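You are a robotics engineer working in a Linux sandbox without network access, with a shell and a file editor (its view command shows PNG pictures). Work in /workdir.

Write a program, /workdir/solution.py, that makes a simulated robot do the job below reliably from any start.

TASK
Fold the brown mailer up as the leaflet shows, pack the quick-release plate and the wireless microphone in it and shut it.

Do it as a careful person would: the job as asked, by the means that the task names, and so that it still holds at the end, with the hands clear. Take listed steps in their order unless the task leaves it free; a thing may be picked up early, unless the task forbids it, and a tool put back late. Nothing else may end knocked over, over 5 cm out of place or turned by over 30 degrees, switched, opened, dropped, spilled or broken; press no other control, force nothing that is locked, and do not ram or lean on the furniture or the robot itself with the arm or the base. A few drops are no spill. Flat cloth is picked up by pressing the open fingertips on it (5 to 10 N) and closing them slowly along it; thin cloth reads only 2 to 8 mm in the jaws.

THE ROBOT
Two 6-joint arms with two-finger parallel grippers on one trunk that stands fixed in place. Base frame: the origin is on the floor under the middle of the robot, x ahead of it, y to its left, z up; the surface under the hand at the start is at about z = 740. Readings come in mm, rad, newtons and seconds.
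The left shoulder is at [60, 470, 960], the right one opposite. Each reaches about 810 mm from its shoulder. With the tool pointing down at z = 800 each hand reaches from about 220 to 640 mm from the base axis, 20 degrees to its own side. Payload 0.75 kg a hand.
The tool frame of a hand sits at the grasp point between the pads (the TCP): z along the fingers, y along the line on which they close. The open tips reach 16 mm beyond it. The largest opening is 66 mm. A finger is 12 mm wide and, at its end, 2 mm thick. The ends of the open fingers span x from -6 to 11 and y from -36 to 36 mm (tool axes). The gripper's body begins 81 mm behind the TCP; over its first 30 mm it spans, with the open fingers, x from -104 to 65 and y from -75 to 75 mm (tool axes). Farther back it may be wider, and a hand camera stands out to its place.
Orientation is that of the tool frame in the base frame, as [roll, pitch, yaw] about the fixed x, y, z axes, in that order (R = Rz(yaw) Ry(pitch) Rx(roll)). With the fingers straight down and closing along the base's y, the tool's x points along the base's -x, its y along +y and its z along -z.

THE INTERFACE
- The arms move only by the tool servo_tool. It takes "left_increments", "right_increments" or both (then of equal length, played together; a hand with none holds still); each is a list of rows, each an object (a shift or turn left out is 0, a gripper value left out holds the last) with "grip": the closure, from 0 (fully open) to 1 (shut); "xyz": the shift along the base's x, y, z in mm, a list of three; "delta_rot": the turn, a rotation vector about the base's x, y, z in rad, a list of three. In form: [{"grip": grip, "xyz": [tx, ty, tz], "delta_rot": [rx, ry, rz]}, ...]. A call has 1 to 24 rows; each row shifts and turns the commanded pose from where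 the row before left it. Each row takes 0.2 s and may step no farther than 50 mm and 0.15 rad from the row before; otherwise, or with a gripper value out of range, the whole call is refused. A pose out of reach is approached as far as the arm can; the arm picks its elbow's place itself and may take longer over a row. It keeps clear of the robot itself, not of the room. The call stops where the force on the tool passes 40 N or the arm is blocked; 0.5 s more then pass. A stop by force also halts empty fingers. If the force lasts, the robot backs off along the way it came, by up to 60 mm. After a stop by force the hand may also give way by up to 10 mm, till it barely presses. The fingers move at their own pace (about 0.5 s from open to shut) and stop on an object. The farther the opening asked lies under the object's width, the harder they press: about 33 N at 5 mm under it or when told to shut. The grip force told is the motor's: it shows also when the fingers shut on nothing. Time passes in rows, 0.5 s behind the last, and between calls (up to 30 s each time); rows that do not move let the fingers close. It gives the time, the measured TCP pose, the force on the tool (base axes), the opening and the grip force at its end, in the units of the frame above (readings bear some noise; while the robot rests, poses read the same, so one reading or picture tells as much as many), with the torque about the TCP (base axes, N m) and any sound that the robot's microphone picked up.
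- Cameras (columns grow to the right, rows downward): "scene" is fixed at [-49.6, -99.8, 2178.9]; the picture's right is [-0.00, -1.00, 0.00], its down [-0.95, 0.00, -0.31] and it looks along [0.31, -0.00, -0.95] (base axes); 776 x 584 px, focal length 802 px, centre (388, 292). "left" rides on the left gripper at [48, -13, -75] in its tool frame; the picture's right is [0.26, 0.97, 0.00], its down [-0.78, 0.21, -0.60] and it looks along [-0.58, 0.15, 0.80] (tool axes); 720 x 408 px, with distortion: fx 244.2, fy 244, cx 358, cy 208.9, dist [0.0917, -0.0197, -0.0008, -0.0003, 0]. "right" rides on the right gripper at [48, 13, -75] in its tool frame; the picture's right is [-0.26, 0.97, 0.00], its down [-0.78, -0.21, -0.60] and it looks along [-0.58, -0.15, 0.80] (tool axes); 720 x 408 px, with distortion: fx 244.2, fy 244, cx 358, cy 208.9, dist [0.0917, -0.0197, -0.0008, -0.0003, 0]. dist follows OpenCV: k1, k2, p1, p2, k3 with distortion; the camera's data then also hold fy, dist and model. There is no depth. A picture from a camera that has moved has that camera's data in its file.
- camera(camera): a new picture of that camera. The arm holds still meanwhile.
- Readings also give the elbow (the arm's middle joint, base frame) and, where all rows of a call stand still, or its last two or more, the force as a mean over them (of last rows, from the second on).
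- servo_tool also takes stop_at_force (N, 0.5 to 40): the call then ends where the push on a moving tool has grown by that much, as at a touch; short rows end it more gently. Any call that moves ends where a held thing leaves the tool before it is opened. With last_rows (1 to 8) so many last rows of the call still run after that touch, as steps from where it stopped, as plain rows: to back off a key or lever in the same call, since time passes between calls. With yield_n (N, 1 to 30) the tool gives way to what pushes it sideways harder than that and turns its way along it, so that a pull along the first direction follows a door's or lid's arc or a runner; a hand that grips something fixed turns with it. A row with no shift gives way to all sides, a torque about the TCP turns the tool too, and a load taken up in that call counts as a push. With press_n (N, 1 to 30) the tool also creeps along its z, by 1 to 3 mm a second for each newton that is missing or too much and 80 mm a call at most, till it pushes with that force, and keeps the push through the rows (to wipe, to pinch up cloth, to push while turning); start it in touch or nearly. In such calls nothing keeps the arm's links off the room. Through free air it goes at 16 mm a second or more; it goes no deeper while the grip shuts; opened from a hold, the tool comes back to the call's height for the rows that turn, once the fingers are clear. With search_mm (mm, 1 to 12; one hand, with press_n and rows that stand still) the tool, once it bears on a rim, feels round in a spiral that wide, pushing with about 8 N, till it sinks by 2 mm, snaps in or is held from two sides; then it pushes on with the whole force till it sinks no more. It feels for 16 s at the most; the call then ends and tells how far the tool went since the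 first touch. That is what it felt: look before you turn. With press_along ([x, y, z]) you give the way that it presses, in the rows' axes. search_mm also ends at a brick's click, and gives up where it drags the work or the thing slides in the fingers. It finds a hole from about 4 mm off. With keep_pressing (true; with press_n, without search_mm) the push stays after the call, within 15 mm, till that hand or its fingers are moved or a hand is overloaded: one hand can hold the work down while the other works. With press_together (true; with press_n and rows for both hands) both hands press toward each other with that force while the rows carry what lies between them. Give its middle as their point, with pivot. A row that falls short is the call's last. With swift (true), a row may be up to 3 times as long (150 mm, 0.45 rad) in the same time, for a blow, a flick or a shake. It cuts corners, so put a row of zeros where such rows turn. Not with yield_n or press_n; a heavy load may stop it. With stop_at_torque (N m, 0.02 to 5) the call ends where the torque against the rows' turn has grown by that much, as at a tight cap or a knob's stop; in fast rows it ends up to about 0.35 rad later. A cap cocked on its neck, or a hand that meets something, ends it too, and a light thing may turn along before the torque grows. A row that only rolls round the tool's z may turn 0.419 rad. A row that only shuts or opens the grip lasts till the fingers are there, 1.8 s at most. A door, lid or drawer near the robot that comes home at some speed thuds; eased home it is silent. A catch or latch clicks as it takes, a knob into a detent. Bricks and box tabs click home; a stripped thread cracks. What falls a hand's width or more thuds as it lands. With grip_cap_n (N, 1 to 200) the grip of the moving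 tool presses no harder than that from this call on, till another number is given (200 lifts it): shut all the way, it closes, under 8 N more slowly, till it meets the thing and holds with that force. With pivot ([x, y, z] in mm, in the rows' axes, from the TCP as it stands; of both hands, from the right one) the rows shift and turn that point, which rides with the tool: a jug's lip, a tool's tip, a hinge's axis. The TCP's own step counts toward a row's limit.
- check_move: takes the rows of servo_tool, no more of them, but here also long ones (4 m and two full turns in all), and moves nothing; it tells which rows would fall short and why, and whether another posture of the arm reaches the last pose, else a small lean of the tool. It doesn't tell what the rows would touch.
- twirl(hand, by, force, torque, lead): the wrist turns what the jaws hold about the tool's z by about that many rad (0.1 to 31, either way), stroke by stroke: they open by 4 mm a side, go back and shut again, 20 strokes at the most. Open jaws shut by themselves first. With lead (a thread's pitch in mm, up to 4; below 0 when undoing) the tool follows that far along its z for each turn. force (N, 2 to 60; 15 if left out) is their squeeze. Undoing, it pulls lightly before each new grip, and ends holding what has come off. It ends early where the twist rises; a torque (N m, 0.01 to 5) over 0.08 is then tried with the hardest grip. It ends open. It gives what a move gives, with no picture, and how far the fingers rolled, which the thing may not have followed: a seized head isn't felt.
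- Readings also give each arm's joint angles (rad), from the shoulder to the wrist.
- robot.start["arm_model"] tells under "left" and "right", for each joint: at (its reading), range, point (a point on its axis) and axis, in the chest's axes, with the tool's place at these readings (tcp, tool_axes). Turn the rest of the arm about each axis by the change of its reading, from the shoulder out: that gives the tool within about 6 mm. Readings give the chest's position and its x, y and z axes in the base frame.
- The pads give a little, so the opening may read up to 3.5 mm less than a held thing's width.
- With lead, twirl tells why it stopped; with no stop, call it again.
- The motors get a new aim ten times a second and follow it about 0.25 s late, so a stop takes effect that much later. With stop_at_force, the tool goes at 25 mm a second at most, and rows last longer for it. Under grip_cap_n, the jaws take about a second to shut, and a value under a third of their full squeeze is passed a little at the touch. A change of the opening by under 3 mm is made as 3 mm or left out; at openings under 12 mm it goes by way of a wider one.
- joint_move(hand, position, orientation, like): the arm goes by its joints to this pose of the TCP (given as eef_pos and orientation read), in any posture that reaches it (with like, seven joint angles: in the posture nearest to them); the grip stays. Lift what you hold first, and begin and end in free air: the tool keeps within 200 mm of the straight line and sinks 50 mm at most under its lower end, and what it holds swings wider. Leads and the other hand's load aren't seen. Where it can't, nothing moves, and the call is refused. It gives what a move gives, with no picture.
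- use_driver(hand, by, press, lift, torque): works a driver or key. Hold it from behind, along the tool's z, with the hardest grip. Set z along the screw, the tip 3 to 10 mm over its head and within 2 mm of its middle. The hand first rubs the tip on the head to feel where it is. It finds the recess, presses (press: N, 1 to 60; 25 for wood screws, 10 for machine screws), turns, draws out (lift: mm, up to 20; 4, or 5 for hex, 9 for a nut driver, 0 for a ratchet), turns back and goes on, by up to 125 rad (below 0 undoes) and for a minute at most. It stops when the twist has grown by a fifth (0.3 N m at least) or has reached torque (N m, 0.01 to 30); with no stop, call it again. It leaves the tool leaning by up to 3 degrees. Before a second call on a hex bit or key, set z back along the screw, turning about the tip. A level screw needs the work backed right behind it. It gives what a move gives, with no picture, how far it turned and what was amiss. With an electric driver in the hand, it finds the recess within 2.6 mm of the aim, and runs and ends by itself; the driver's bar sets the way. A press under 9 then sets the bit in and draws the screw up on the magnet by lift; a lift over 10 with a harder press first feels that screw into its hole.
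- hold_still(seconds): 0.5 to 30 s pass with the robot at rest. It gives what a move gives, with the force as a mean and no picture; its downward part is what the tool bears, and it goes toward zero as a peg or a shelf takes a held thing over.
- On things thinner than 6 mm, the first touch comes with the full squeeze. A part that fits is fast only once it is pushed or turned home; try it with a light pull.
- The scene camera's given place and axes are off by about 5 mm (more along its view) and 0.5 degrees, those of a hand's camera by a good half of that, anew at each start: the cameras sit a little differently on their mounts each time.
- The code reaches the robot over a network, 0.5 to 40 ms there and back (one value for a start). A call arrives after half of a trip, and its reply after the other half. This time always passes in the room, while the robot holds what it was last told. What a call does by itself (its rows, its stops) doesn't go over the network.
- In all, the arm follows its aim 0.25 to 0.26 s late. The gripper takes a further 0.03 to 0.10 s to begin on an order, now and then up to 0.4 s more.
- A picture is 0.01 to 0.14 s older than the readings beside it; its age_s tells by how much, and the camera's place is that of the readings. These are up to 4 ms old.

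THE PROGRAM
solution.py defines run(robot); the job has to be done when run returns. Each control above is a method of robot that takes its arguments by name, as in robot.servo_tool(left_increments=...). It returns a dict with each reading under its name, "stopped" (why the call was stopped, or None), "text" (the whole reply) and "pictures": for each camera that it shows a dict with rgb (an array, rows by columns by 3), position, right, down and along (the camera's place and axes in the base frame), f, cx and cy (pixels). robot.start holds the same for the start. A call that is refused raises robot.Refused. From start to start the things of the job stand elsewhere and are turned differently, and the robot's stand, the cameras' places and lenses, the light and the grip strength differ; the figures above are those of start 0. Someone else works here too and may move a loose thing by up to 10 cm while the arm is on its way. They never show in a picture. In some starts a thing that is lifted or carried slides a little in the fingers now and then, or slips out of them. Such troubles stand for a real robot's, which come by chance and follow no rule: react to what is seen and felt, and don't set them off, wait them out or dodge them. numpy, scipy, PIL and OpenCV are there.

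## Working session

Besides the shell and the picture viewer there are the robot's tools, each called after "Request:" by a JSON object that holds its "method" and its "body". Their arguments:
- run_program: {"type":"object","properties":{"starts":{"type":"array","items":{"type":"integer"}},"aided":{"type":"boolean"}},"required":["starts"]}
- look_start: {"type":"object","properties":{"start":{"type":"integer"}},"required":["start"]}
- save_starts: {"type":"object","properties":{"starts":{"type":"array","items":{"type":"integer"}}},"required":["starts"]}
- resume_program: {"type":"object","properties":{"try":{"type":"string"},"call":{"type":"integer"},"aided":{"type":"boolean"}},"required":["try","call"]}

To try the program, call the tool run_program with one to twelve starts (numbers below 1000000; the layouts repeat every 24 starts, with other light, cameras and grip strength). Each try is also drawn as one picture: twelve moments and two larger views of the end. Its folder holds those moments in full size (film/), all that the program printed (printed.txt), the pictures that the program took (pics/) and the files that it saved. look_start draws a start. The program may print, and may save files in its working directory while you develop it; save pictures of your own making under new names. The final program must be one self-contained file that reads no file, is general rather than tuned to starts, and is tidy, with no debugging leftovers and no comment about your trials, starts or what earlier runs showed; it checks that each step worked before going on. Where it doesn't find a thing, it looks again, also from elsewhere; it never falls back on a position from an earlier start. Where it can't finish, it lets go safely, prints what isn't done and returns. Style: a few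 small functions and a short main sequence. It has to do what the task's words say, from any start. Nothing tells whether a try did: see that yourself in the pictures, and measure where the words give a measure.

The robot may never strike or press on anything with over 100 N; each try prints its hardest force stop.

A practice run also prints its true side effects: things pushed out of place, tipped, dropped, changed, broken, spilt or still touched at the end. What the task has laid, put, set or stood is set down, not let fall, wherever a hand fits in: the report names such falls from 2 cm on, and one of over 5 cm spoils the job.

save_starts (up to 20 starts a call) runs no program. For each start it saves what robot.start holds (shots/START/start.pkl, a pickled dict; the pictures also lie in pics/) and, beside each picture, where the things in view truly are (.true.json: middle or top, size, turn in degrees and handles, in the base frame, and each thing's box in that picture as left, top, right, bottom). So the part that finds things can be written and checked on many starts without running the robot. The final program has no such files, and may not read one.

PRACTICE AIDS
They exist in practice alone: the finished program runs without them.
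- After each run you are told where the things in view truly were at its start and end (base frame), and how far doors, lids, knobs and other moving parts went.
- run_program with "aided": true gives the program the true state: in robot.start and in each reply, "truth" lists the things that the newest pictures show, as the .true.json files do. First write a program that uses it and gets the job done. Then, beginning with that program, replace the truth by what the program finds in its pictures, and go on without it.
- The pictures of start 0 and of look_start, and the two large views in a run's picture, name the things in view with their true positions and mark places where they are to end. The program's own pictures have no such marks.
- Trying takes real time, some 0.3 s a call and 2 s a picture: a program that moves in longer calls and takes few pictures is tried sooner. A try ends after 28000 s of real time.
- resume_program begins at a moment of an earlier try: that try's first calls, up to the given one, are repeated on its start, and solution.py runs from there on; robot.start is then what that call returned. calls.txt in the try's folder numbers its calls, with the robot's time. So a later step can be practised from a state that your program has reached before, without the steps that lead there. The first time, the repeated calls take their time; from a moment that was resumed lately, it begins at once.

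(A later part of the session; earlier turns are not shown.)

```bash
cd /workdir && cat src/e_*.py
```

```text
# ---------------------------------------------------------------- looking about

SURVEY = [(1.0, 0.1, 1.7, 0.0, 1.8, -0.4), (0.3, 0.0, 1.6, -0.3, 1.5, -1.6), (0.6, 0.3, 1.6, -0.5, 1.1, -0.8),
          (0.5, -0.3, 1.9, 0.4, 1.6, 0.1), (0.8, 0.0, 1.8, -0.3, 1.7, 0.6), (0.2, 0.5, 1.2, 0.4, 1.2, 1.6)]
CLOSE_UPS = [(0.9, 0.7, 1.2, -0.1, 1.4, -0.7), (1.2, 0.8, 1.4, -1.6, 1.1, -1.9), (0.8, 0.3, 2.0, 0.7, 0.3, 0.3),
             (0.4, -0.5, 2.4, 1.3, 0.4, 0.1), (0.2, 0.4, 2.3, 2.0, 1.6, -0.3), (0.1, 0.2, 2.5, 1.9, 1.3, 0.8),
             (1.1, 0.8, 1.0, 0.1, 1.1, 2.4), (0.6, 1.0, 0.8, 0.9, 1.3, 1.9)]
LOOKS = [(0.4, 0.0, 2.1, 1.0, 1.0, -0.6), (0.6, 0.5, 1.1, 0.3, 1.7, -1.3)]
STANDBY = (0.4, 0.0, 2.2, 0.0, 1.0, 0.4)


def tour(rig, postures):
    """Pictures from each hand in each of the postures, and one from the fixed camera."""
    views = []
    for hand in HANDS:
        for q in postures:
            rig.swing(hand, np.array(q))
            views.append(View(rig, hand))
        rig.swing(hand, np.array(STANDBY))
    return views + [View(rig, "scene")]


def survey(rig, box, items):
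    """Finds the blank, calibrates the robot on it and finds the items."""
    rig.rest()
    views = []
    for postures in (SURVEY, LOOKS):
        views += tour(rig, postures)
        box.pose[:], = places(views, box, 12, 1)
        if len(calibrate(rig, views, box)) >= 6:
            locate(views, items["left"], [])
            locate(views, items["right"], [items["left"].pose])
            return
    raise Snag("the flat mailer is not to be seen")


def look(rig, box, angles):
    """Brings the model of the mailer up to date. Returns by how much the folds fall short of the angles expected."""
    views = []
    for postures in (LOOKS, SURVEY):
        views += tour(rig, postures)
        box.folds.update(angles)
        if track(views, box, angles) > 0.25:
            return max((angle - box.folds[name] for name, angle in angles.items()), default=0)
    raise Snag("the mailer is not to be seen")


def attempt(rig, action, *arguments):
    """Runs an action and backs off if it snags. Tells whether it ran to its end."""
    try:
        action(rig, *arguments)
    except Snag as snag:
        print("Backing off:", snag)
        rig.withdraw()
        return False
    return True


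def fold(rig, box, action, angles):
    """Repeats an action until a look shows the folds at their angles."""
    for _ in range(3):
        attempt(rig, action, box)
        if look(rig, box, angles) < 10:
            return
    raise Snag("the card does not stay folded")


# ---------------------------------------------------------------- sliding the blank

UPRIGHT = tool_axes(-Z, -X)
SPOTS = {"back": np.array([320, 0, -np.pi / 2]), "front": np.array([432, 0, -np.pi / 2])}
TURNING_SPOT = np.array([390, 30])
FOLDING_X, SHUTTING_X = 395, 378


def other(hand):
    return HANDS[hand == "left"]


def leaning(inward, nod=0):
    return turn(Y, inward) @ turn(X, nod) @ UPRIGHT


def backed(aim, distance):
    return aim._replace(tip=aim.tip - distance * aim.axes[:, 2])


def placed(pose, point):
    return pose[:2] + rotation(pose[2] * Z)[:2, :2] @ point


def drag(rig, box, goal):
    """Presses a fingertip of each hand on the flat card, and slides and turns the mailer in one stroke."""
    spin = wrap(goal[2] - box.pose[2])

    def fingers(z, shifted, turned):
        middle = blend(placed(box.pose, spot), placed(goal, spot), shifted)
        return box.paths(HANDS, Aim((130, 0, z), leaning(6)), pose=(*middle, spin * (turned - 0.5) - np.pi / 2))

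    def awkwardness(spot):
        stance = np.array([*placed(box.pose, spot), -spin / 2 - np.pi / 2])
        tips = np.array([(*placed(stance, point), TABLE) for point in product((-142, -118, 118, 142), (-12, 12))])
        return np.linalg.norm(stance[:2] - (350, 0)) + 500 * np.any(np.abs(box.first_hits(1e4 * Z, tips)[1]) > 8)
    spot = min(product(range(-80, 81, 10), range(-30, -20 if box.folds["back"] > 20 else 90, 10)), key=awkwardness)
    way = [fingers(3, *progress) for progress in [(0, 0)] + [(1.08, t) for t in np.linspace(0, 1.1, 5)]]
    rig.enter({hand: fingers(70, 0, 0)[hand] + way[-1][hand] for hand in HANDS})
    rig.touch({hand: fingers(25, 0, 0)[hand] + way[0][hand] for hand in HANDS})
    paths = {hand: [way[0][hand][0]._replace(push=-10 * Z)] for hand in HANDS}
    for hand, (a, b) in product(HANDS, zip(way, way[1:])):
        shift = b[hand][0].place - a[hand][0].place
        push = 5.5 * shift / max(10, np.linalg.norm(shift)) - 10 * Z
        paths[hand] += [a[hand][0]._replace(push=push), b[hand][0]._replace(push=push)]
    rig.move({hand: paths[hand] + way[-1][hand] + fingers(70, 1.08, 1.1)[hand] for hand in HANDS}, step=9)
    rig.rest()
    box.pose[:] = goal


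def square(rig, box, goal, slack=1):
    """Drags the mailer into place. A large turn is made in parts, on a spot with room for it."""
    for _ in range(12):
        spin = wrap(goal[2] - box.pose[2])
        if np.all(np.abs([*(box.pose - goal)[:2], spin]) < slack * np.array([7, 6, 0.035])):
            return
        yaw = box.pose[2] + spin / (1 + abs(spin) // 0.87)
        attempt(rig, drag, box, goal if abs(spin) < 0.87 else np.r_[placed(np.r_[TURNING_SPOT, yaw], (0, -55)), yaw])
        look(rig, box, {})
    raise Snag("the mailer does not slide into place")


def line_up(rig, box):
    """Lays the blank straight before the robot and calibrates the arms on it in their working postures."""
    square(rig, box, SPOTS["back"])
    calibrate(rig, tour(rig, LOOKS + CLOSE_UPS), box)


# ---------------------------------------------------------------- walls and ears

WALLS = {"front": -1, "back": 1}


def both_sides(name, angle):
    return {f"{hand} {name}": angle for hand in HANDS}


def pry(rig, box, hinge, edge, v, angle):
    """Squeezes two opposite flat flaps by their edges, lifts them and bends them up."""
    def at(u, z, lean=2):
        return Aim((u, v, z), leaning(lean))

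    def arc(angle, wider=0):
        radius = edge - hinge - np.interp(angle, (10, 40), (8, 10)) + wider
        return at(hinge + radius * cos(angle), 1.5 + radius * sin(angle), 2 + 0.4 * angle)
    rig.enter(box.paths(HANDS, at(edge + 25, 90), arc(angle)))
    rig.touch(box.paths(HANDS, at(edge + 12, 25), at(edge + 10, 0)))
    rig.move(box.paths(HANDS, at(edge + 10, -1), at(edge - 4, -0.5)), step=4)
    rig.move(box.paths(HANDS, *map(arc, np.linspace(6, angle, 8))), step=8)
    rig.move(box.paths(HANDS, arc(0.6 * angle, 14), arc(0.3 * angle, 32), at(edge + 35, 40), at(edge + 35, 100)))
    rig.rest()


def pry_ears(rig, box, wall):
    pry(rig, box, 95, 151.5, 88 * WALLS[wall], 50)


def pry_inner_walls(rig, box):
    pry(rig, box, 168, 228, 0, 60)


def on_ear(wall, wall_angle, ear_angle, up, along):
    """A point on the right ear of a wall, and the directions up the wall, along the ear and out of its face."""
    side = WALLS[wall]
    upward, inward = cos(wall_angle) * side * Y + sin(wall_angle) * Z, cos(wall_angle) * Z - sin(wall_angle) * side * Y
    lengthwise, face = cos(ear_angle) * X + sin(ear_angle) * inward, sin(ear_angle) * X - cos(ear_angle) * inward
    return np.array([95, 61.5 * side, 1.5]) + up * upward + along * lengthwise, upward, lengthwise, face


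def bend_ears(rig, box, wall):
    """Slips a finger under each lifted ear of a wall, pinches the ears and bends them up."""
    def pinch(angle, gap=0):
        tip, _, lengthwise, face = on_ear(wall, 0, angle, 24, 34)
        return Aim(tip, tool_axes(-lengthwise, -face), gap)
    around = pinch(43, 50)
    before = around._replace(tip=around.tip + (25, 0, 3))
    rig.enter(box.paths(HANDS, backed(before, 60), around, pinch(90)))
    rig.move(box.paths(HANDS, before, around), step=8)
    rig.pinch(box.paths(HANDS, pinch(43)))
    rig.move(box.paths(HANDS, *map(pinch, (56, 72, 90, 90, 70, 52)), pinch(46, 30), backed(pinch(46, 30), 70)))
    rig.rest()


def roll_wall(rig, box, wall):
    """Pinches both raised ears, rolls their wall far enough over for it to stay up and draws the mailer home by them."""
    def pinch(angle, ear, press=0, gap=0):
        tip, upward, lengthwise, face = on_ear(wall, angle, ear, 26, 20)
        slant = np.interp(angle, (22, 60), (22, 30))
        return Aim(tip, tool_axes(-cos(slant) * lengthwise - sin(slant) * upward, -WALLS[wall] * face), gap, 0, -press * Z)
    first = pinch(22, 42)
    near, around = (first._replace(tip=on_ear(wall, 0, ear, 26, 20)[0], gap=34) for ear in (48, 52))
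    bend = [pinch(angle, ear, 3) for angle, ear in ((35, 34), (48, 24), (60, 15), (75, 7.5), (90, 0), (105, -5), (120, -10), (130, -14), (140, -17))]
    back = [pinch(angle, ear, 2) for angle, ear in ((125, -12), (110, -6), (95, 0), (80, 0), (68, 0))]
    rig.enter(box.paths(HANDS, backed(near, 90), first, *bend))
    rig.move(box.paths(HANDS, backed(near, 45), around))
    rig.pinch(box.paths(HANDS, first))
    rig.move(box.paths(HANDS, *bend))
    rig.move(box.paths(HANDS, *back))
    box.pose[0] = min(box.pose[0], FOLDING_X)
    rig.move(box.paths(HANDS, pinch(68, 0, 1), pinch(68, 0, gap=30), backed(pinch(68, 0, gap=30), 70)))
    rig.rest()


def raise_wall(rig, box, wall):
    """Bends up the ears of a wall to serve as handles, and raises the wall by them."""
    ears = partial(both_sides, wall + " ear")
    stages = ((33, roll_wall, {wall: 65, **ears(0)}), (11, bend_ears, ears(43)), (-90, pry_ears, ears(22)))
    for slack in (1, 2, 2, 2) * 2:
        square(rig, box, SPOTS[wall], slack)
        action, angles = next(stage for least, *stage in stages if min(box.folds[ear] for ear in ears(0)) > least)
        attempt(rig, action, box, wall)
        look(rig, box, angles)
        if box.folds[wall] > 45:
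            return
    raise Snag("the wall does not stay up")


def on_floor(u, z, press=0):
    return Aim((u, 0, z), turn(Y, 18) @ tool_axes(-Z, Y), JAWS, 0, -press * Z)


def hold_floor(rig, box, hand, u):
    rig.enter(box.paths(hand, on_floor(u, 110), on_floor(u, 3)))
    rig.move(box.paths(hand, on_floor(u, 20), on_floor(u, 3), on_floor(u, 3, 18)), step=16)


def free_floor(rig, box, hand, u):
    rig.move(box.paths(hand, on_floor(u, 3), on_floor(u, 130)), step=25)
    rig.rest(hand)


def fold_ears(rig, box, hand):
    """Pushes the two ears of one side in, well past square, while the other hand holds the floor down."""
    def at(wall, angle, push=0, along=44, up=28, off=8):
        tip, _, _, face = on_ear(wall, box.folds[wall], angle, up, along)
        heading = -20 if wall == "back" else np.interp(angle, (20, 110, 150), (-6, 0, 12))
        behind = cos(heading) * X + sin(heading) * Y + 1.1 * Z
        return Aim(tip + off * face, tool_axes(-behind, np.cross(Z, behind)), 0, 0, -push * face)
    hold_floor(rig, box, other(hand), -8)
    rig.enter(box.paths(hand, at("front", 0, along=90, up=70, off=20), *(at(wall, angle) for wall in WALLS for angle in (0, 170))))
    approaches = {"front": [at("front", 0, along=70, up=40, off=27)],
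                  "back": [at("back", 0, along=100, up=50, off=-40), at("back", 0, along=82, up=35, off=27)]}
    for wall, approach in approaches.items():
        rig.move(box.paths(hand, *approach, at(wall, 0, off=27)), step=25)
        rig.move(box.paths(hand, *(at(wall, angle, 2.5, up=np.interp(angle, (90, 150), (28, 10))) for angle in range(10, 171, 20))))
        rig.move(box.paths(hand, *(at(wall, angle, up=10) for angle in (145, 120, 100, 80)),
                           at(wall, 76, up=14, off=20), at(wall, 72, off=45)), step=16)
    rig.move(box.paths(hand, at("back", 70, off=60), at("back", 70, up=90, off=120)), step=25)
    rig.rest(hand)
    free_floor(rig, box, other(hand), -8)


# ---------------------------------------------------------------- side walls

def on_side(u, z, lean, gap=0, push=0, way=270, v=-3):
    """The inner fingertip at the right side wall, pushing along a direction in the plane of u and z."""
    axes = leaning(lean, np.interp(lean, (0, 12, 25, 45), (26, 23, 8, 0)))
    return Aim((u, v, z), axes, gap, 1, push * (cos(way) * X + sin(way) * Z))


def on_rim(z, gap=0, press=0, lean=-3, u=95):
    return Aim((u, -6, z), leaning(lean, 26), gap, 0, -press * Z)


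def on_crest(z, press=0):
    """The shut fingertips with their blunt edge across the rolled wall."""
    return Aim((95, -3, z), turn(Z, 20) @ turn(X, 26) @ tool_axes(-Z, Y), 0, 0, -press * Z)


def under(outer, inner, along, push=0, off=3):
    """The fingertips under the inner wall of a side with these folds, so far along from the top strip."""
    slope = outer + inner
    u = 98.2 + 69.8 * cos(outer) + along * cos(slope) + off * sin(slope)
    z = 1.5 + 69.8 * sin(outer) + along * sin(slope) - off * cos(slope)
    return on_side(u, z, 45, 0, push, slope + 90, -6)


def raise_side(rig, box, hand):
    """Gets a fingertip under the lifted inner wall and pushes the whole side upright."""
    up = [(0, 35, 42, 1), (10, 48, 40, 3), (25, 50, 38, 3), (45, 50, 36, 3), (65, 52, 34, 3), (80, 54, 33, 4), (90, 55, 32, 6)]
    rig.enter(box.paths(hand, under(0, 40, 110, off=30), under(0, 27, 60, off=20), under(*up[-1]), on_side(67, 45, 0), on_rim(15), on_crest(68)))
    rig.move(box.paths(hand, under(0, 27, 80, off=22), under(0, 27, 55, off=14), under(0, 27, 48, off=10)), step=16)
    rig.move(box.paths(hand, *starmap(under, up)), step=8)


def on_ears(u, z, gap, press=0):
    axes = tool_axes(-cos(24) * X - sin(24) * Z, -Y)
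    return Aim(np.array([u, 2, z]) - axes @ [10, 0, -21], axes, gap, 0, -press * Z)


def clamp_ears(rig, box, hand):
    """Presses the ears of one side down with the open jaws, which stands the front and back walls up."""
    rig.enter(box.paths(hand, on_ears(130, 120, JAWS), on_ears(100, 66, JAWS), on_ears(96, 52, 0)))
    rig.move(box.paths(hand, on_ears(100, 80, JAWS), on_ears(100, 66, JAWS), on_ears(100, 65, JAWS, 8)))
    rig.move(box.paths(hand, on_ears(98, 61, 40, 10), on_ears(96, 55, 14, 12), on_ears(96, 54, 8, 12)), squeeze=5.3)


def free_ears(rig, box, hand):
    rig.move(box.paths(hand, on_ears(96, 56, 8), on_ears(100, 85, 8), on_ears(130, 130, 8)), step=16)
    rig.rest(hand)


def roll_over(rig, box, hand):
    """Sets the finger close to the top strip, so that both of its creases give, and rolls the inner wall over and down."""
    def go(*stages, aim=on_side, **pace):
        rig.move(box.paths(hand, *starmap(aim, stages)), **pace)
    go((75, 40, 33), (55, 30, 33), (35, 24, 33), (35, 24, 9), aim=under)
    go((47, 24, 9), (60, 26, 9, 2), (75, 29, 9, 3), (90, 33, 9, 4), aim=under, step=6)
    go((94, 79, 15, 0, 4, 205), (94, 79, 15, 44, 4, 205), step=6, squeeze=4)
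    go((90, 77, 15, 44, 15, 215), (85, 73, 12, 44, 22, 226), step=2.5)
    go((80, 68, 8, 44, 18, 232), (72, 58, 4, 40, 11, 245), (67, 45, 0, 36, 7, 260), (68, 32, 0, 34, 4), (69, 21, 0, 33, 2), step=5)


def close_side(rig, box, hand):
    """Pinches the rolled wall shut, in several bites if its tabs drag on the floor."""
    for z in (20, 15, 15, 15):
        rig.move(box.paths(hand, on_side(80, z, 0, 21), on_rim(z, 10), *[on_rim(z)] * 3), step=5, squeeze=4)
        if 6 < rig.width(hand) < 14:
            return
    raise Snag("the side has not rolled over")


def seat_tabs(rig, box, hand):
    """Draws the tabs of the rolled wall into their slots, then presses on its top until both have clicked."""
    def go(*aims, **pace):
        rig.move(box.paths(hand, *aims), **pace)
    rig.heard = ""
    for _ in range(3):
        close_side(rig, box, hand)
        go(on_rim(19, 0, 8), *(on_rim(z, 0, 12) for z in (18, 17, 14, 11)), cap=8)
        go(*[on_rim(14, 0, 10, 0)] * 3, cap=200)
        go(on_rim(14, lean=0), on_rim(14, 33, lean=0), on_rim(88, 33, lean=0), step=20, squeeze=8)
        if rig.heard.count("click") < 2:
            go(on_crest(88), on_crest(69), on_crest(68, 24), on_crest(68, 24), on_crest(69), on_crest(88), step=5)
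        if rig.heard.count("click") >= 2:
            return
        go(on_side(66, 88, 0, JAWS), on_side(67, 45, 0, 56, 5), on_side(69, 21, 0, 33, 2))
    raise Snag("the tabs do not click home")


def roll_first_side(rig, box, hand):
    helper = other(hand)
    hold_floor(rig, box, helper, 15)
    raise_side(rig, box, hand)
    free_floor(rig, box, helper, 15)
    clamp_ears(rig, box, helper)
    roll_over(rig, box, hand)
    seat_tabs(rig, box, hand)
    free_ears(rig, box, helper)
    rig.rest(hand)


def roll_second_side(rig, box, hand):
    helper = other(hand)
    rig.enter(box.paths(helper, on_rim(110, 33, lean=0), on_rim(14, lean=0)))
    rig.move(box.paths(helper, on_rim(16, 33, lean=0)), step=16)
    rig.pinch(box.paths(helper, on_rim(16, lean=0)))
    rig.move(box.paths(helper, on_rim(14, 0, 10, 0)))
    raise_side(rig, box, hand)
    box.pose[1] += rig.offset(helper)[1]
    roll_over(rig, box, hand)
    seat_tabs(rig, box, hand)
    rig.move(box.paths(helper, on_rim(14, lean=0), on_rim(14, 33, lean=0), on_rim(100, 33, lean=0)), step=20, squeeze=8)
    rig.rest()


def lock_side(rig, box, hand):
    """Rolls up one side until its tabs are heard to lock."""
    for _ in range(3):
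        locked = attempt(rig, roll_second_side if box.folds[other(hand) + " top"] else roll_first_side, box, hand)
        if locked:
            box.folds.update({"front": 89, "back": 88, hand + " front ear": 90, hand + " back ear": 90, hand + " top": 80, hand + " inner": 100})
        if look(rig, box, {hand + " outer": 90}) < 15 and locked:
            return
    raise Snag("the side does not lock")


# ---------------------------------------------------------------- the items

def over(z, lean, gap, u=0):
    """A grasp across an item's width, with the hand's camera toward its v."""
    return Aim((u, -4, z), leaning(*lean) @ turn(Z, 180), gap)


def parking_spot(hand):
    return np.array([400, 430 * SIDE[hand], SIDE[hand] - np.pi / 2])


def draw_near(rig, hand, item):
    """Presses the fingertips on an item and slides it toward the shoulder."""
    def at(v, z, press=0):
        return Aim((0, v, z), leaning(0, 42 + v / 4), 16, 0, -press * (Z - Y * v / 180))
    x, y = (item.pose - rig.arms[hand].points[1])[:2]
    paths = item.paths(hand, at(-80, 80), at(0, 40), at(0, 20), at(0, 20, 8), at(-90, 20, 8), at(-90, 24), at(-90, 80),
                       pose=(*item.pose[:2], np.arctan2(-x, y)))
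    rig.enter(paths)
    rig.move(paths, step=8)
    rig.rest(hand)


def grasp_lean(rig, hand, item):
    """Turns the item's frame the way that suits the wrist and returns the least lean that brings it within reach."""
    easiest = SIDE[hand] * 1.83 - np.pi / 2
    item.pose[2] = easiest + wrap(item.pose[2] - easiest, np.pi)
    for lean in sorted(product(range(-15, 16, 3), range(-32, 41, 6)), key=lambda lean: 3 * abs(lean[0]) + abs(lean[1] - 4)):
        pose = item.paths(hand, over(5, lean, JAWS))[hand][0]
        if np.linalg.norm(pose.place - WRIST * pose.axes[:, 2] - rig.arms[hand].points[1]) < 580:
            return lean
    draw_near(rig, hand, item)
    raise Snag(item.name + " lay too far out to be grasped")


def peer(rig, hand, item, lean):
    """Looks at an item from both sides and from close by, and leaves the open hand over it."""
    above, close, grasp = item.paths(hand, *(over(z, lean, JAWS) for z in (105, 60, 5)))[hand]
    aside = 45 * unit(np.cross(Z, grasp.place - rig.arms[hand].points[1]))
    spots = [above._replace(place=above.place + aside), above._replace(place=above.place - aside), close]
    rig.enter({hand: spots + [grasp]})
    views = []
    for spot in spots:
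        rig.move({hand: [spot]}, step=30)
        views.append(View(rig, hand))
    fit(views, item, 8, 0.1)
    if min(agreement(view, item) for view in views) < 0.62:
        item.misses.append(item.pose.copy())
        raise Snag(item.name + " is not where it was")


def holds(rig, hand):
    return rig.reply[hand + "_finger_force"] > 4 and 41 < rig.width(hand) < 54


def carry(rig, hand, paths, step):
    rig.move(paths, step)
    if not holds(rig, hand):
        raise Snag("the item is not in the fingers")


def pick_up(rig, hand, item):
    """Takes an item and brings it, just off the table, to the parking spot. Returns the lean of the grasp."""
    roll, nod = grasp_lean(rig, hand, item)
    peer(rig, hand, item, (roll, nod))
    rig.move(item.paths(hand, over(45, (roll, nod), JAWS), over(5, (roll, nod), JAWS)), step=16)
    if rig.offset(hand)[2] > 6:
        raise Snag("a finger has landed on " + item.name)
    carry(rig, hand, item.paths(hand, *(over(z, (roll, nod), 33) for z in (5, 5, 5, 19))), 12)
    for k in (0, 2, 1):
        item.pose[k] = parking_spot(hand)[k]
        carry(rig, hand, item.paths(hand, over(19, (0, nod), 33)), 20)
    return 0, nod


def set_down(rig, hand, item, lean):
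    carry(rig, hand, item.paths(hand, *[over(5, lean, 33)] * 2, pose=parking_spot(hand)), 12)
    rig.move(item.paths(hand, *(over(z, lean, JAWS) for z in (5, 5, 70)), pose=parking_spot(hand)))
    rig.rest(hand)


def park(rig, box, hand, item):
    set_down(rig, hand, item, pick_up(rig, hand, item))


def pack(rig, box, hand, item):
    """Lays an item on the floor of the box, on the hand's side, and sees that it lies there."""
    def at(*stages, gap=33):
        return box.paths(hand, *(over(z, lean, gap, u) for u, z in stages))
    if np.linalg.norm((item.pose - parking_spot(hand))[:2]) > 60:
        park(rig, box, hand, item)
    lean = pick_up(rig, hand, item)
    try:
        carry(rig, hand, at((240, 19), (190, 95), (34, 95)), 30)
        carry(rig, hand, at((34, 30), (34, 8), (34, 8)), 12)
        if rig.offset(hand)[2] > 8:
            raise Snag(item.name + " catches on the box")
    except Snag:
        if holds(rig, hand):
            carry(rig, hand, at((abs(rig.arms[hand].goal.place[1] - box.pose[1]), 95), (190, 95), (240, 19)), 30)
            set_down(rig, hand, item, lean)
        raise
    rig.move(at((34, 8), (34, 8), (34, 90), gap=rig.width(hand) + 6), step=20)
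    rig.move(at((34, 100), (34, 100), gap=JAWS))
    view = View(rig, hand)
    rig.move(at((200, 130), gap=JAWS), step=25)
    rig.rest(hand)
    item.pose[:] = *placed(box.pose, (-34 * SIDE[hand], 0)), box.pose[2]
    fit([view], item, 5, 0.06)
    if agreement(view, item) < 0.5:
        raise Snag(item.name + " is not to be seen in the box")


def shift_item(rig, box, action, items, hand):
    """Parks or packs the hand's item, and looks for it anew whenever it gets away."""
    item = items[hand]
    for _ in range(5):
        if attempt(rig, action, box, hand, item):
            return
        locate(tour(rig, SURVEY), item, [items[other(hand)].pose, *item.misses[1:]])
        if action is pack:
            look(rig, box, {})
            if np.all(np.abs((item.pose - box.pose)[:2]) < (45, 75)):
                return
    raise Snag(item.name + " keeps getting away")


# ---------------------------------------------------------------- the lid

def upward(angle):
    """The direction along a lid that leans this far forward from upright."""
    return cos(angle) * Z - sin(angle) * Y


def on_lid(box, u, along, forward=0):
    """A point on the lid, were it tipped forward by so much more, and the lid's lean from upright."""
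    back = box.folds["back"]
    lean = back + box.folds["lid"] - 90 + forward
    return np.array([u, 61.5 + 63 * cos(back), 1.5 + 63 * sin(back)]) + along * upward(lean), lean


def bend_flaps(rig, box, hands, pinch, start, angle, rest):
    """Pinches flaps that stand at `start`, bends them to `angle` and lets them go at `rest`."""
    start *= start > 12
    bend = [pinch(a, 0, 4) for a in np.linspace(start, angle, 8)[1:]]
    rig.enter(box.paths(hands, backed(pinch(start, 30), 90), pinch(start), *bend))
    rig.move(box.paths(hands, pinch(start, 30)), step=16)
    rig.pinch(box.paths(hands, pinch(start)))
    rig.move(box.paths(hands, *bend))
    rig.move(box.paths(hands, *map(pinch, np.linspace(angle, rest + 5, 4)[1:]), pinch(rest, 24), backed(pinch(rest, 24), 70)))
    rig.rest(hands)


def fold_tuck(rig, box):
    """Pinches the tuck flap from the side and bends it forward past square."""
    def pinch(angle, gap=0, press=0):
        hinge, lean = on_lid(box, 35, 119.8, press)
        along = upward(lean + angle)
        return Aim(hinge + 22 * along, tool_axes(-cos(62) * along - sin(62) * X, -upward(lean + angle + 90)), gap, 0, -press * Z)
    bend_flaps(rig, box, "right", pinch, box.folds["tuck"], 112, 54)


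def fold_wings(rig, box):
    """Pinches the lid's wings and bends them forward."""
    def pinch(angle, gap=0, _=0):
        hinge, lean = on_lid(box, 87.2, 78)
        along, face = cos(angle) * X + sin(angle) * upward(lean + 90), cos(angle) * upward(lean + 90) - sin(angle) * X
        return Aim(hinge + 14 * along, tool_axes(-along, face), gap)
    hands = [hand for hand in HANDS if box.folds[hand + " wing"] < 33]
    bend_flaps(rig, box, hands, pinch, min(box.folds[hand + " wing"] for hand in HANDS), 88, 45)


def lower_lid(rig, box):
    """Straddles the lid's edges, pushes the wings in and leads them into the box, drawing the box nearer meanwhile."""
    def astride(lid, u, ahead, gap, slant, down=0, fore=0):
        front = upward(lid + 90)
        tip = np.array([87.2 + u, 62, 64.5]) + 85 * upward(lid) + ahead * front
        return Aim(tip, tool_axes(sin(slant) * front - cos(slant) * X, cos(slant) * front + sin(slant) * X), gap, 1, fore * front - down * upward(lid))

    def go(*stages, **pace):
        rig.move(box.paths(HANDS, *(astride(*stage) for stage in stages)), **pace)
    rig.enter(box.paths(HANDS, astride(0, 110, 50, 38, 0), astride(0, -8, 29, 33, 12), astride(60, -7, 28, 33, 22)))
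    go((0, 75, 14, 38, 5), (0, 36, 16, 38, 8), step=20)
    go((0, 24, 22, 38, 8), (0, 12, 28, 36, 10), (0, 0, 30, 35, 10), (0, -8, 29, 33, 12, 3), step=6, squeeze=4)
    go((10, -8, 29, 33, 14, 7, 3), (25, -8, 29, 33, 17, 6, 4), step=6)
    start = box.pose[0]
    for part, stage in ((0.3, (40, -8, 29, 33, 20, 2, 4)), (0.6, (50, -8, 29, 33, 20, 1, 4)), (1, (60, -7, 28, 33, 22, 0, 4))):
        box.pose[0] = blend(start, SHUTTING_X, part)
        go(stage, step=6)
    go((60, 5, 27, 33, 24, 0, 4), step=4)
    go((60, 30, 22, 33, 24), (50, 70, 10, 33, 24))
    rig.rest()
    box.pose[0] -= 10


def lead_tuck(rig, box):
    """With the left hand behind the box, leads the tuck flap in behind the front wall."""
    def stop(off, u=0, push=0):
        return Aim((u, 69 + off, 38 + u / 2), turn(Y, 52) @ tool_axes(-Z, X) @ turn(Y, -20), 36, 0, -push * Y)

    def on_tuck(lid, tuck, push=0, down=0, off=0, along=36):
        tip = np.array([0, 62, 64.5]) + 119.8 * upward(lid) + along * upward(lid + tuck) + (2 + off) * upward(lid + tuck - 90)
        return Aim(tip, turn(X, 40) @ tool_axes(-Z, Y), 42, -1, push * upward(lid + tuck + 90) + down * upward(lid + tuck))

    def both(left, right):
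        return {**box.paths("left", *left), **box.paths("right", *right)}
    lid, tuck = box.folds["lid"], box.folds["tuck"]
    rig.enter(both([stop(25, 130), stop(0)], [on_tuck(lid, tuck, off=50), on_tuck(lid, tuck), on_tuck(60, 112)]))
    rig.move(both([stop(15), stop(0)], [on_tuck(lid, tuck, off=20), on_tuck(lid, tuck, off=8)]), step=16)
    rig.move(both([stop(0, push=push) for push in (0, 0, 1, 2)],
                  [on_tuck(lid, tuck), on_tuck(44, 75, 2), on_tuck(50, 95, 4), on_tuck(56, 112, 5, 1)]), step=5)
    rig.move(both([stop(0, push=2)] * 3, [on_tuck(62, 112, 5, 3), on_tuck(69, 109, 5, 5, along=34), on_tuck(73, 105, 3, 6, along=30)]), step=4)
    rig.move(both([stop(0), stop(25)], [backed(on_tuck(73, 105, along=30), distance) for distance in (12, 60)]), step=8)
    rig.move(both([stop(25, 130)], [on_top(60, off=30)]), step=20)
    rig.rest("left")


def on_top(lid, press=0, off=0):
    return Aim(np.array([0, 62, 66 + off]) + 98 * upward(lid), turn(X, 30) @ tool_axes(-Z, Y), 0, 0, -press * Z)


def press_lid(rig, box):
    """Leads the tuck flap in, unless it is in already, and presses the lid home."""
    if box.folds["lid"] < 65 or box.folds["tuck"] < 80:
        lead_tuck(rig, box)
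    else:
        rig.enter(box.paths("right", on_top(60, off=30), on_top(90)))
    rig.move(box.paths("right", on_top(68), on_top(80, 10), on_top(90, 14), on_top(91, 18)), step=5)
    rig.move(box.paths("right", on_top(90), on_top(90, off=80)), step=10)
    rig.rest("right")


def shut_lid(rig, box):
    """Only the tuck flap inside the box keeps the lid level, so a level lid is a shut one."""
    for _ in range(3):
        attempt(rig, press_lid, box)
        box.folds["tuck"] = 88
        if look(rig, box, {"lid": 91}) < 5:
            return
        look(rig, box, {"tuck": 53, "lid": box.folds["lid"]})
    raise Snag("the lid does not stay shut")
```

```bash
cd /workdir && cat src/a_*.py src/b_*.py src/f_*.py
```

```text
"""Folds a one-piece card mailer, packs a quick-release plate and a microphone in it and shuts it.

The flat blank serves as the target on which arms and cameras are calibrated. After that a jointed
model of the mailer is fitted to the edges in the pictures, to aim each fold and to check it.
Lengths are in mm and forces in N; folds and tool leans are in degrees, joints and yaws in rad.
"""
from collections import namedtuple
from contextlib import suppress
from functools import partial
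from itertools import accumulate, product, starmap

import cv2
import numpy as np
from scipy.linalg import block_diag
from scipy.ndimage import gaussian_filter1d
from scipy.optimize import least_squares
from scipy.spatial.transform import Rotation

HANDS = ("left", "right")
SIDE = {"left": 1, "right": -1}
TABLE = 740.0
JAWS = 66.0
X, Y, Z = np.eye(3)
NONE = np.zeros(3)


class Snag(Exception):
    """Something did not go as it should."""


def unit(v):
    return np.asarray(v, float) / np.linalg.norm(v, axis=-1, keepdims=True)


def cos(degrees):
    return np.cos(np.radians(degrees))


def sin(degrees):
    return np.sin(np.radians(degrees))


def blend(a, b, t):
    return a + (b - a) * t


def wrap(angle, period=2 * np.pi):
    return (angle + period / 2) % period - period / 2


def rotation(vector):
    return cv2.Rodrigues(np.asarray(vector, float))[0]


def turn(axis, degrees):
    return rotation(axis * np.radians(degrees))


def turn_between(a, b):
    return Rotation.from_matrix(b @ a.T).as_rotvec()


def tool_axes(pointing, closing):
    z = unit(pointing)
    y = unit(closing - z * (closing @ z))
    return np.c_[np.cross(y, z), y, z]


# ---------------------------------------------------------------- arms

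Pose = namedtuple("Pose", "place axes gap push", defaults=(JAWS, NONE))

JOINTS = [0, 1, 3, 4, 5, 6]
WRIST = 200.0
COMPLIANCE = np.array([7, 2.8, 3.3, 10, 11, 10]) * 1e-6
SAG = np.array([0, 2.8, 1.4, 0, 0, 0]) * 1e-3
FRICTION = np.array([3.7, 2.6, 3.2, 3.5, 5, 3.5]) * 1e-3
MASSES = np.array([0, 0.8, 0.35, 0.4, 0.1, 0.85])
ZEROS, FLEX, SHIFT, LEAN, LENS_SHIFT, LENS_TURN = (slice(*s) for s in ((0, 6), (6, 10), (10, 13), (13, 15), (15, 18), (18, 21)))


def read_pose(reply, hand):
    return np.array(reply[hand + "_eef_pos"]), Rotation.from_euler("xyz", reply[hand + "_orientation"]).as_matrix()


def camera_axes(picture):
    return np.c_[picture["right"], picture["down"], picture["along"]]


def between(a, b, t):
    axes = rotation(t * turn_between(a.axes, b.axes)) @ a.axes
    return Pose(blend(a.place, b.place, t), axes, blend(a.gap, b.gap, t), blend(a.push, b.push, t))


def gravity_torques(points, axes, tool):
    centres = np.r_[(points[:5] + points[1:]) / 2, [points[4] + tool @ [-15, 0, 110]]]
    moments = np.cumsum((MASSES[:, None] * centres)[::-1], axis=0)[::-1]
    levers = moments - np.cumsum(MASSES[::-1])[::-1, None] * points
    return 9.81e-3 * (axes[:, 1] * levers[:, 0] - axes[:, 0] * levers[:, 1])


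class Arm:
    """One arm: its kinematics as read, its calibrated errors and what it was last told."""

    sizes = np.repeat([0.04, 0.004, 0.015, 6, 0.01, 3, 0.005], [6, 2, 2, 3, 2, 3, 3])

    def __init__(self, hand, start):
        model, chest = start["arm_model"][hand], np.array(start["chest position"])
        self.zero, axes, points, self.limits = (np.array(model[key])[JOINTS] for key in ("at", "axis", "point", "range"))
        self.axes, self.points = unit(axes), points + chest
        self.tool = np.array(model["tcp"]) + chest, Rotation.from_matrix(np.array(model["tool_axes"]).T).as_matrix()
        self.twists = np.zeros((6, 4, 4))
        self.twists[:, :3, :3] = np.cross(np.eye(3), self.axes[:, None])
        self.twists[:, :3, 3] = np.cross(self.points, self.axes)
        self.told = place, tool = read_pose(start, hand)
        picture = start["pictures"][hand]
        self.lens = (picture["position"] - place) @ tool, tool.T @ camera_axes(picture)
        self.errors = np.zeros(len(self.sizes))
        self.rise = 0.0
        self.rest_at(np.array(start[hand + "_joint angles"])[JOINTS], JAWS)

    def rest_at(self, q, gap, way=0):
        self.q = self.bent = q
        self.way = np.zeros(6) + way
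        self.goal = Pose(*self.tool_pose(q), gap)

    def forward(self, q):
        """The tool's place and axes and the joints' points and axes, as the motors tell them."""
        a = (q - self.zero)[:, None, None]
        steps = np.eye(4) + np.sin(a) * self.twists + (1 - np.cos(a)) * (self.twists @ self.twists)
        links = np.array(list(accumulate(steps, np.matmul)))
        turns, shifts = links[:, :3, :3], links[:, :3, 3]
        points = np.einsum("nij,nj->ni", turns, self.points) + shifts
        return turns[5] @ self.tool[0] + shifts[5], turns[5] @ self.tool[1], points, np.einsum("nij,nj->ni", turns, self.axes)

    def inverse(self, place, tool, q):
        """The readings nearest to q for a pose as read, and by how much they miss it."""
        for _ in range(60):
            p, r, points, axes = self.forward(q)
            miss = np.r_[place - p, WRIST * turn_between(r, tool)]
            if np.abs(miss).max() < 0.02:
                break
            jacobian = np.c_[np.cross(axes, p - points), WRIST * axes]
            step = np.linalg.solve(jacobian @ jacobian.T + 25 * np.eye(6), jacobian @ miss)
            q = np.clip(q + step * min(1, 0.4 / np.abs(step).max()), *self.limits.T)
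        return q, np.abs(miss).max()

    def corrected(self, q, errors):
        _, tool, points, axes = self.forward(q)
        flex = errors[FLEX] * gravity_torques(points, axes, tool)[1:5]
        place, tool, points, _ = self.forward(q + errors[ZEROS] + np.r_[0, flex, 0])
        lean = rotation(np.r_[errors[LEAN], 0])
        return lean @ (place - points[1]) + points[1] + errors[SHIFT], lean @ tool

    def tool_pose(self, q):
        place, tool = self.corrected(q, self.errors)
        return place - self.rise * Z, tool

    def camera_pose(self, q, errors):
        place, tool = self.corrected(q, errors)
        return place + tool @ (self.lens[0] + errors[LENS_SHIFT]), tool @ rotation(errors[LENS_TURN]) @ self.lens[1]

    def solve(self, pose, q):
        """The readings nearest to q at which the tool truly has this pose, and by how much they miss it."""
        for _ in range(3):
            (place, tool), (p, r, _, _) = self.tool_pose(q), self.forward(q)
            q, miss = self.inverse(p + pose.place - place, pose.axes @ tool.T @ r, q)
        return q, miss

    def loads(self, q):
        _, tool, points, axes = self.forward(q)
        return np.r_[1, gravity_torques(points, axes, tool)[1:3], 1, 1, 1]

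    def command(self, pose):
        """The joint command that reaches the pose and pushes as asked, in spite of sag and friction."""
        self.goal, self.q = pose, self.solve(pose, self.q)[0]
        place, tool, points, axes = self.forward(self.q)
        bent = self.q + COMPLIANCE * (np.cross(axes, place + 12 * tool[:, 2] - points) @ pose.push)
        self.way, self.bent = np.clip(self.way + (bent - self.bent) / 0.002, -1, 1), bent
        return bent + (self.way * FRICTION - SAG) * self.loads(self.q)

    def row(self, command, gap):
        place, tool = self.forward(command)[:2]
        shift, spin = place - self.told[0], turn_between(self.told[1], tool)
        shift, spin = shift / max(1, np.linalg.norm(shift) / 49), spin / max(1, np.linalg.norm(spin) / 0.149)
        self.told = self.told[0] + shift, rotation(spin) @ self.told[1]
        return {"xyz": shift.tolist(), "delta_rot": spin.tolist(), "grip": float(np.clip(1 - gap / JAWS, 0, 1))}

    def rows_to(self, pose, step, squeeze):
        goal, norm = self.goal, np.linalg.norm
        return int(np.ceil(max(1, norm(pose.place - goal.place) / step, norm(turn_between(goal.axes, pose.axes)) / 0.1,
                               abs(pose.gap - goal.gap) / squeeze, norm(pose.push - goal.push) / 8)))

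    def room(self, path, q):
        """How far the joints stay from their limits and from the stretched wrist along a path."""
        least = 0.5
        for (a, b), t in product(zip(path, path[1:]), (1 / 3, 2 / 3, 1)):
            q, miss = self.inverse(*between(a, b, t)[:2], q)
            least = min(least, abs(q[4]) - 0.1, (q - self.limits[:, 0]).min(), (self.limits[:, 1] - q).min())
            if miss > 1:
                return least - 1
        return least

    def posture(self, path):
        """The readings at the first pose of a path that leave most room for the rest of it."""
        seeds = (np.r_[self.q[:3], wrist] for wrist in product((-1.5, 1.5), (1, -1), (-2, 0, 2)))
        found = {tuple(q.round(1)): q for q, miss in (self.solve(path[0], seed) for seed in seeds) if miss < 1}
        if not found:
            raise Snag("a pose is out of reach")
        return max(found.values(), key=lambda q: self.room(path, q) - 0.02 * np.abs(q - self.q).sum())


def standby(hand, pose):
    """The pose with the wrist drawn back to where the tool may swing freely."""
    return Pose(np.array([340, 340 * SIDE[hand], 1090]) + WRIST * pose.axes[:, 2], pose.axes, pose.gap)


class Rig:
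    """Moves both arms. Paths are given as {hand: [Pose, ...]}."""

    def __init__(self, robot):
        self.robot, self.reply = robot, robot.start
        self.arms = {hand: Arm(hand, robot.start) for hand in HANDS}
        self.post = Post(robot.start["pictures"]["scene"])
        self.working, self.heard, self.certainty = set(), "", None

    def reading(self, hand):
        return self.arms[hand].inverse(*read_pose(self.reply, hand), np.array(self.reply[hand + "_joint angles"])[JOINTS])[0]

    def offset(self, hand):
        """How far the tool stands from where it should be."""
        arm = self.arms[hand]
        return arm.tool_pose(self.reading(hand))[0] - arm.goal.place

    def width(self, hand):
        return self.reply[hand + "_width"]

    def take_in(self, reply):
        """Keeps the readings of a move and returns why it ended early, if it did."""
        self.reply = reply
        self.heard += reply.get("heard") or ""
        return reply.get("stopped") or next((key for key in reply if "reach" in key), None)

    def halt(self, reason):
        for hand, arm in self.arms.items():
            arm.told = read_pose(self.reply, hand)
            arm.rest_at(self.reading(hand), arm.goal.gap)
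        raise Snag(reason)

    def order(self, hand, command):
        arm = self.arms[hand]
        place, tool = arm.forward(command)[:2]
        stop = self.take_in(self.robot.joint_move(hand=hand, position=place.tolist(), like=np.insert(command, 2, 0).tolist(),
                                                  orientation=Rotation.from_matrix(tool).as_euler("xyz").tolist()))
        arm.told = place, tool
        if stop:
            self.halt(stop)

    def swing(self, hand, q, halvings=2):
        """Goes by the joints, in halves if the whole way is refused."""
        arm = self.arms[hand]
        try:
            self.order(hand, q)
        except self.robot.Refused as refusal:
            if not halvings:
                raise Snag(f"the {hand} arm finds no way") from refusal
            self.swing(hand, (arm.q + q) / 2, halvings - 1)
            self.swing(hand, q, halvings - 1)
        else:
            arm.rest_at(q, arm.goal.gap, np.sign(q - arm.q))

    def move(self, paths, step=12, squeeze=JAWS, cap=None):
        """Leads the hands along their paths together, by at most `step` and `squeeze` mm a row."""
        rows = {hand: [] for hand in paths}
        for poses in zip(*paths.values()):
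            count = max(self.arms[hand].rows_to(pose, step, squeeze) for hand, pose in zip(paths, poses))
            for hand, pose in zip(paths, poses):
                arm = self.arms[hand]
                steps = [between(arm.goal, pose, (k + 1) / count) for k in range(count)]
                rows[hand] += [(arm.command(p), p.gap) for p in steps]
        while any(rows.values()):
            done = self.play({hand: part[:24] for hand, part in rows.items()}, {"grip_cap_n": cap} if cap else {})
            rows = {hand: part[done:] for hand, part in rows.items()}

    def play(self, rows, options):
        """Sends one call and returns how many of its rows were run."""
        increments = {hand + "_increments": [self.arms[hand].row(*row) for row in part] for hand, part in rows.items()}
        stop = self.take_in(self.robot.servo_tool(**increments, **options))
        if not stop:
            return 24
        if "left the tool" not in stop:
            self.halt(stop)
        done = int(stop.split("row ")[1].split()[0].strip(":"))
        with suppress(self.robot.Refused):
            for hand, part in rows.items():
                self.order(hand, part[done - 1][0])
            return done
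        self.halt(stop)

    def enter(self, paths):
        """Brings hands from standby to the first poses of their paths."""
        for hand, path in paths.items():
            self.swing(hand, self.arms[hand].posture([standby(hand, path[0])] + path))
        self.working.update(paths)
        self.move({hand: path[:1] for hand, path in paths.items()}, step=40)

    def rest(self, hands=HANDS):
        ends = {hand: standby(hand, self.arms[hand].goal) for hand in HANDS if hand in hands}
        self.move({hand: [end, end._replace(gap=JAWS)] for hand, end in ends.items()}, step=40)
        self.working -= set(ends)

    def withdraw(self):
        """Lets go and draws the working hands back to standby, in several goes if they are caught."""
        for _, hand in product(range(3), HANDS):
            if hand in self.working:
                place, axes = self.arms[hand].goal[:2]
                loose = Pose(place, axes, min(JAWS, self.width(hand) + 20))
                with suppress(Snag):
                    self.move({hand: [loose, loose, loose._replace(place=place - 60 * axes[:, 2] + 40 * Z)]}, step=16, cap=200)
                    self.rest(hand)

    def pinch(self, paths):
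        """Shuts the jaws at the given poses and makes sure that card is between them."""
        self.move({hand: 3 * path for hand, path in paths.items()}, squeeze=10)
        if min(map(self.width, paths)) < 0.8:
            raise Snag("the jaws have missed the card")

    def touch(self, paths):
        """Feels for what lies at the ends of the paths, and corrects the arms' heights by it."""
        self.move({hand: path[:-1] for hand, path in paths.items()})
        for _ in range(3):
            self.move({hand: [path[-1]._replace(place=path[-1].place - 3 * Z)] for hand, path in paths.items()}, step=8)
            heights = {hand: np.clip(self.offset(hand)[2] - 3, -4, 4) for hand in paths}
            for hand, height in heights.items():
                arm = self.arms[hand]
                arm.rise += height
                arm.goal = arm.goal._replace(place=arm.goal.place - height * Z)
            if min(heights.values()) > -2:
                return


# ---------------------------------------------------------------- the job

def steps(items):
    """The job as rows of what is to be done, the function that does it and its further arguments."""
    return [("find the things", survey, items),
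            *((f"set {items[hand].name} aside", shift_item, park, items, hand) for hand in HANDS),
            ("lay the blank straight", line_up),
            *((f"raise the {wall} wall", raise_wall, wall) for wall in ("back", "front")),
            *((f"fold in the {hand} ears", fold, partial(fold_ears, hand=hand), {f"{hand} {wall} ear": 85 for wall in WALLS})
              for hand in ("right", "left")),
            ("lift the inner walls", fold, pry_inner_walls, both_sides("inner", 22)),
            *((f"roll up and lock the {hand} side", lock_side, hand) for hand in ("right", "left")),
            *((f"pack {items[hand].name}", shift_item, pack, items, hand) for hand in HANDS),
            ("fold the tuck flap", fold, fold_tuck, {"tuck": 53}),
            ("fold the lid's wings", fold, fold_wings, both_sides("wing", 42)),
            ("lead the wings into the box", fold, lower_lid, {"lid": 34, **both_sides("wing", 86)}),
            ("shut the lid", shut_lid)]


def run(robot):
    rig, (box, items) = Rig(robot), make_things()
    todo = steps(items)
    try:
        while todo:
            _, step, *arguments = todo[0]
            step(rig, box, *arguments)
            todo.pop(0)
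    except (Snag, robot.Refused) as trouble:
        rig.withdraw()
        print(f"Stopped: {trouble}. Not done: {'; '.join(row[0] for row in todo)}.")
    else:
        print("The mailer is folded, packed and shut.")
```

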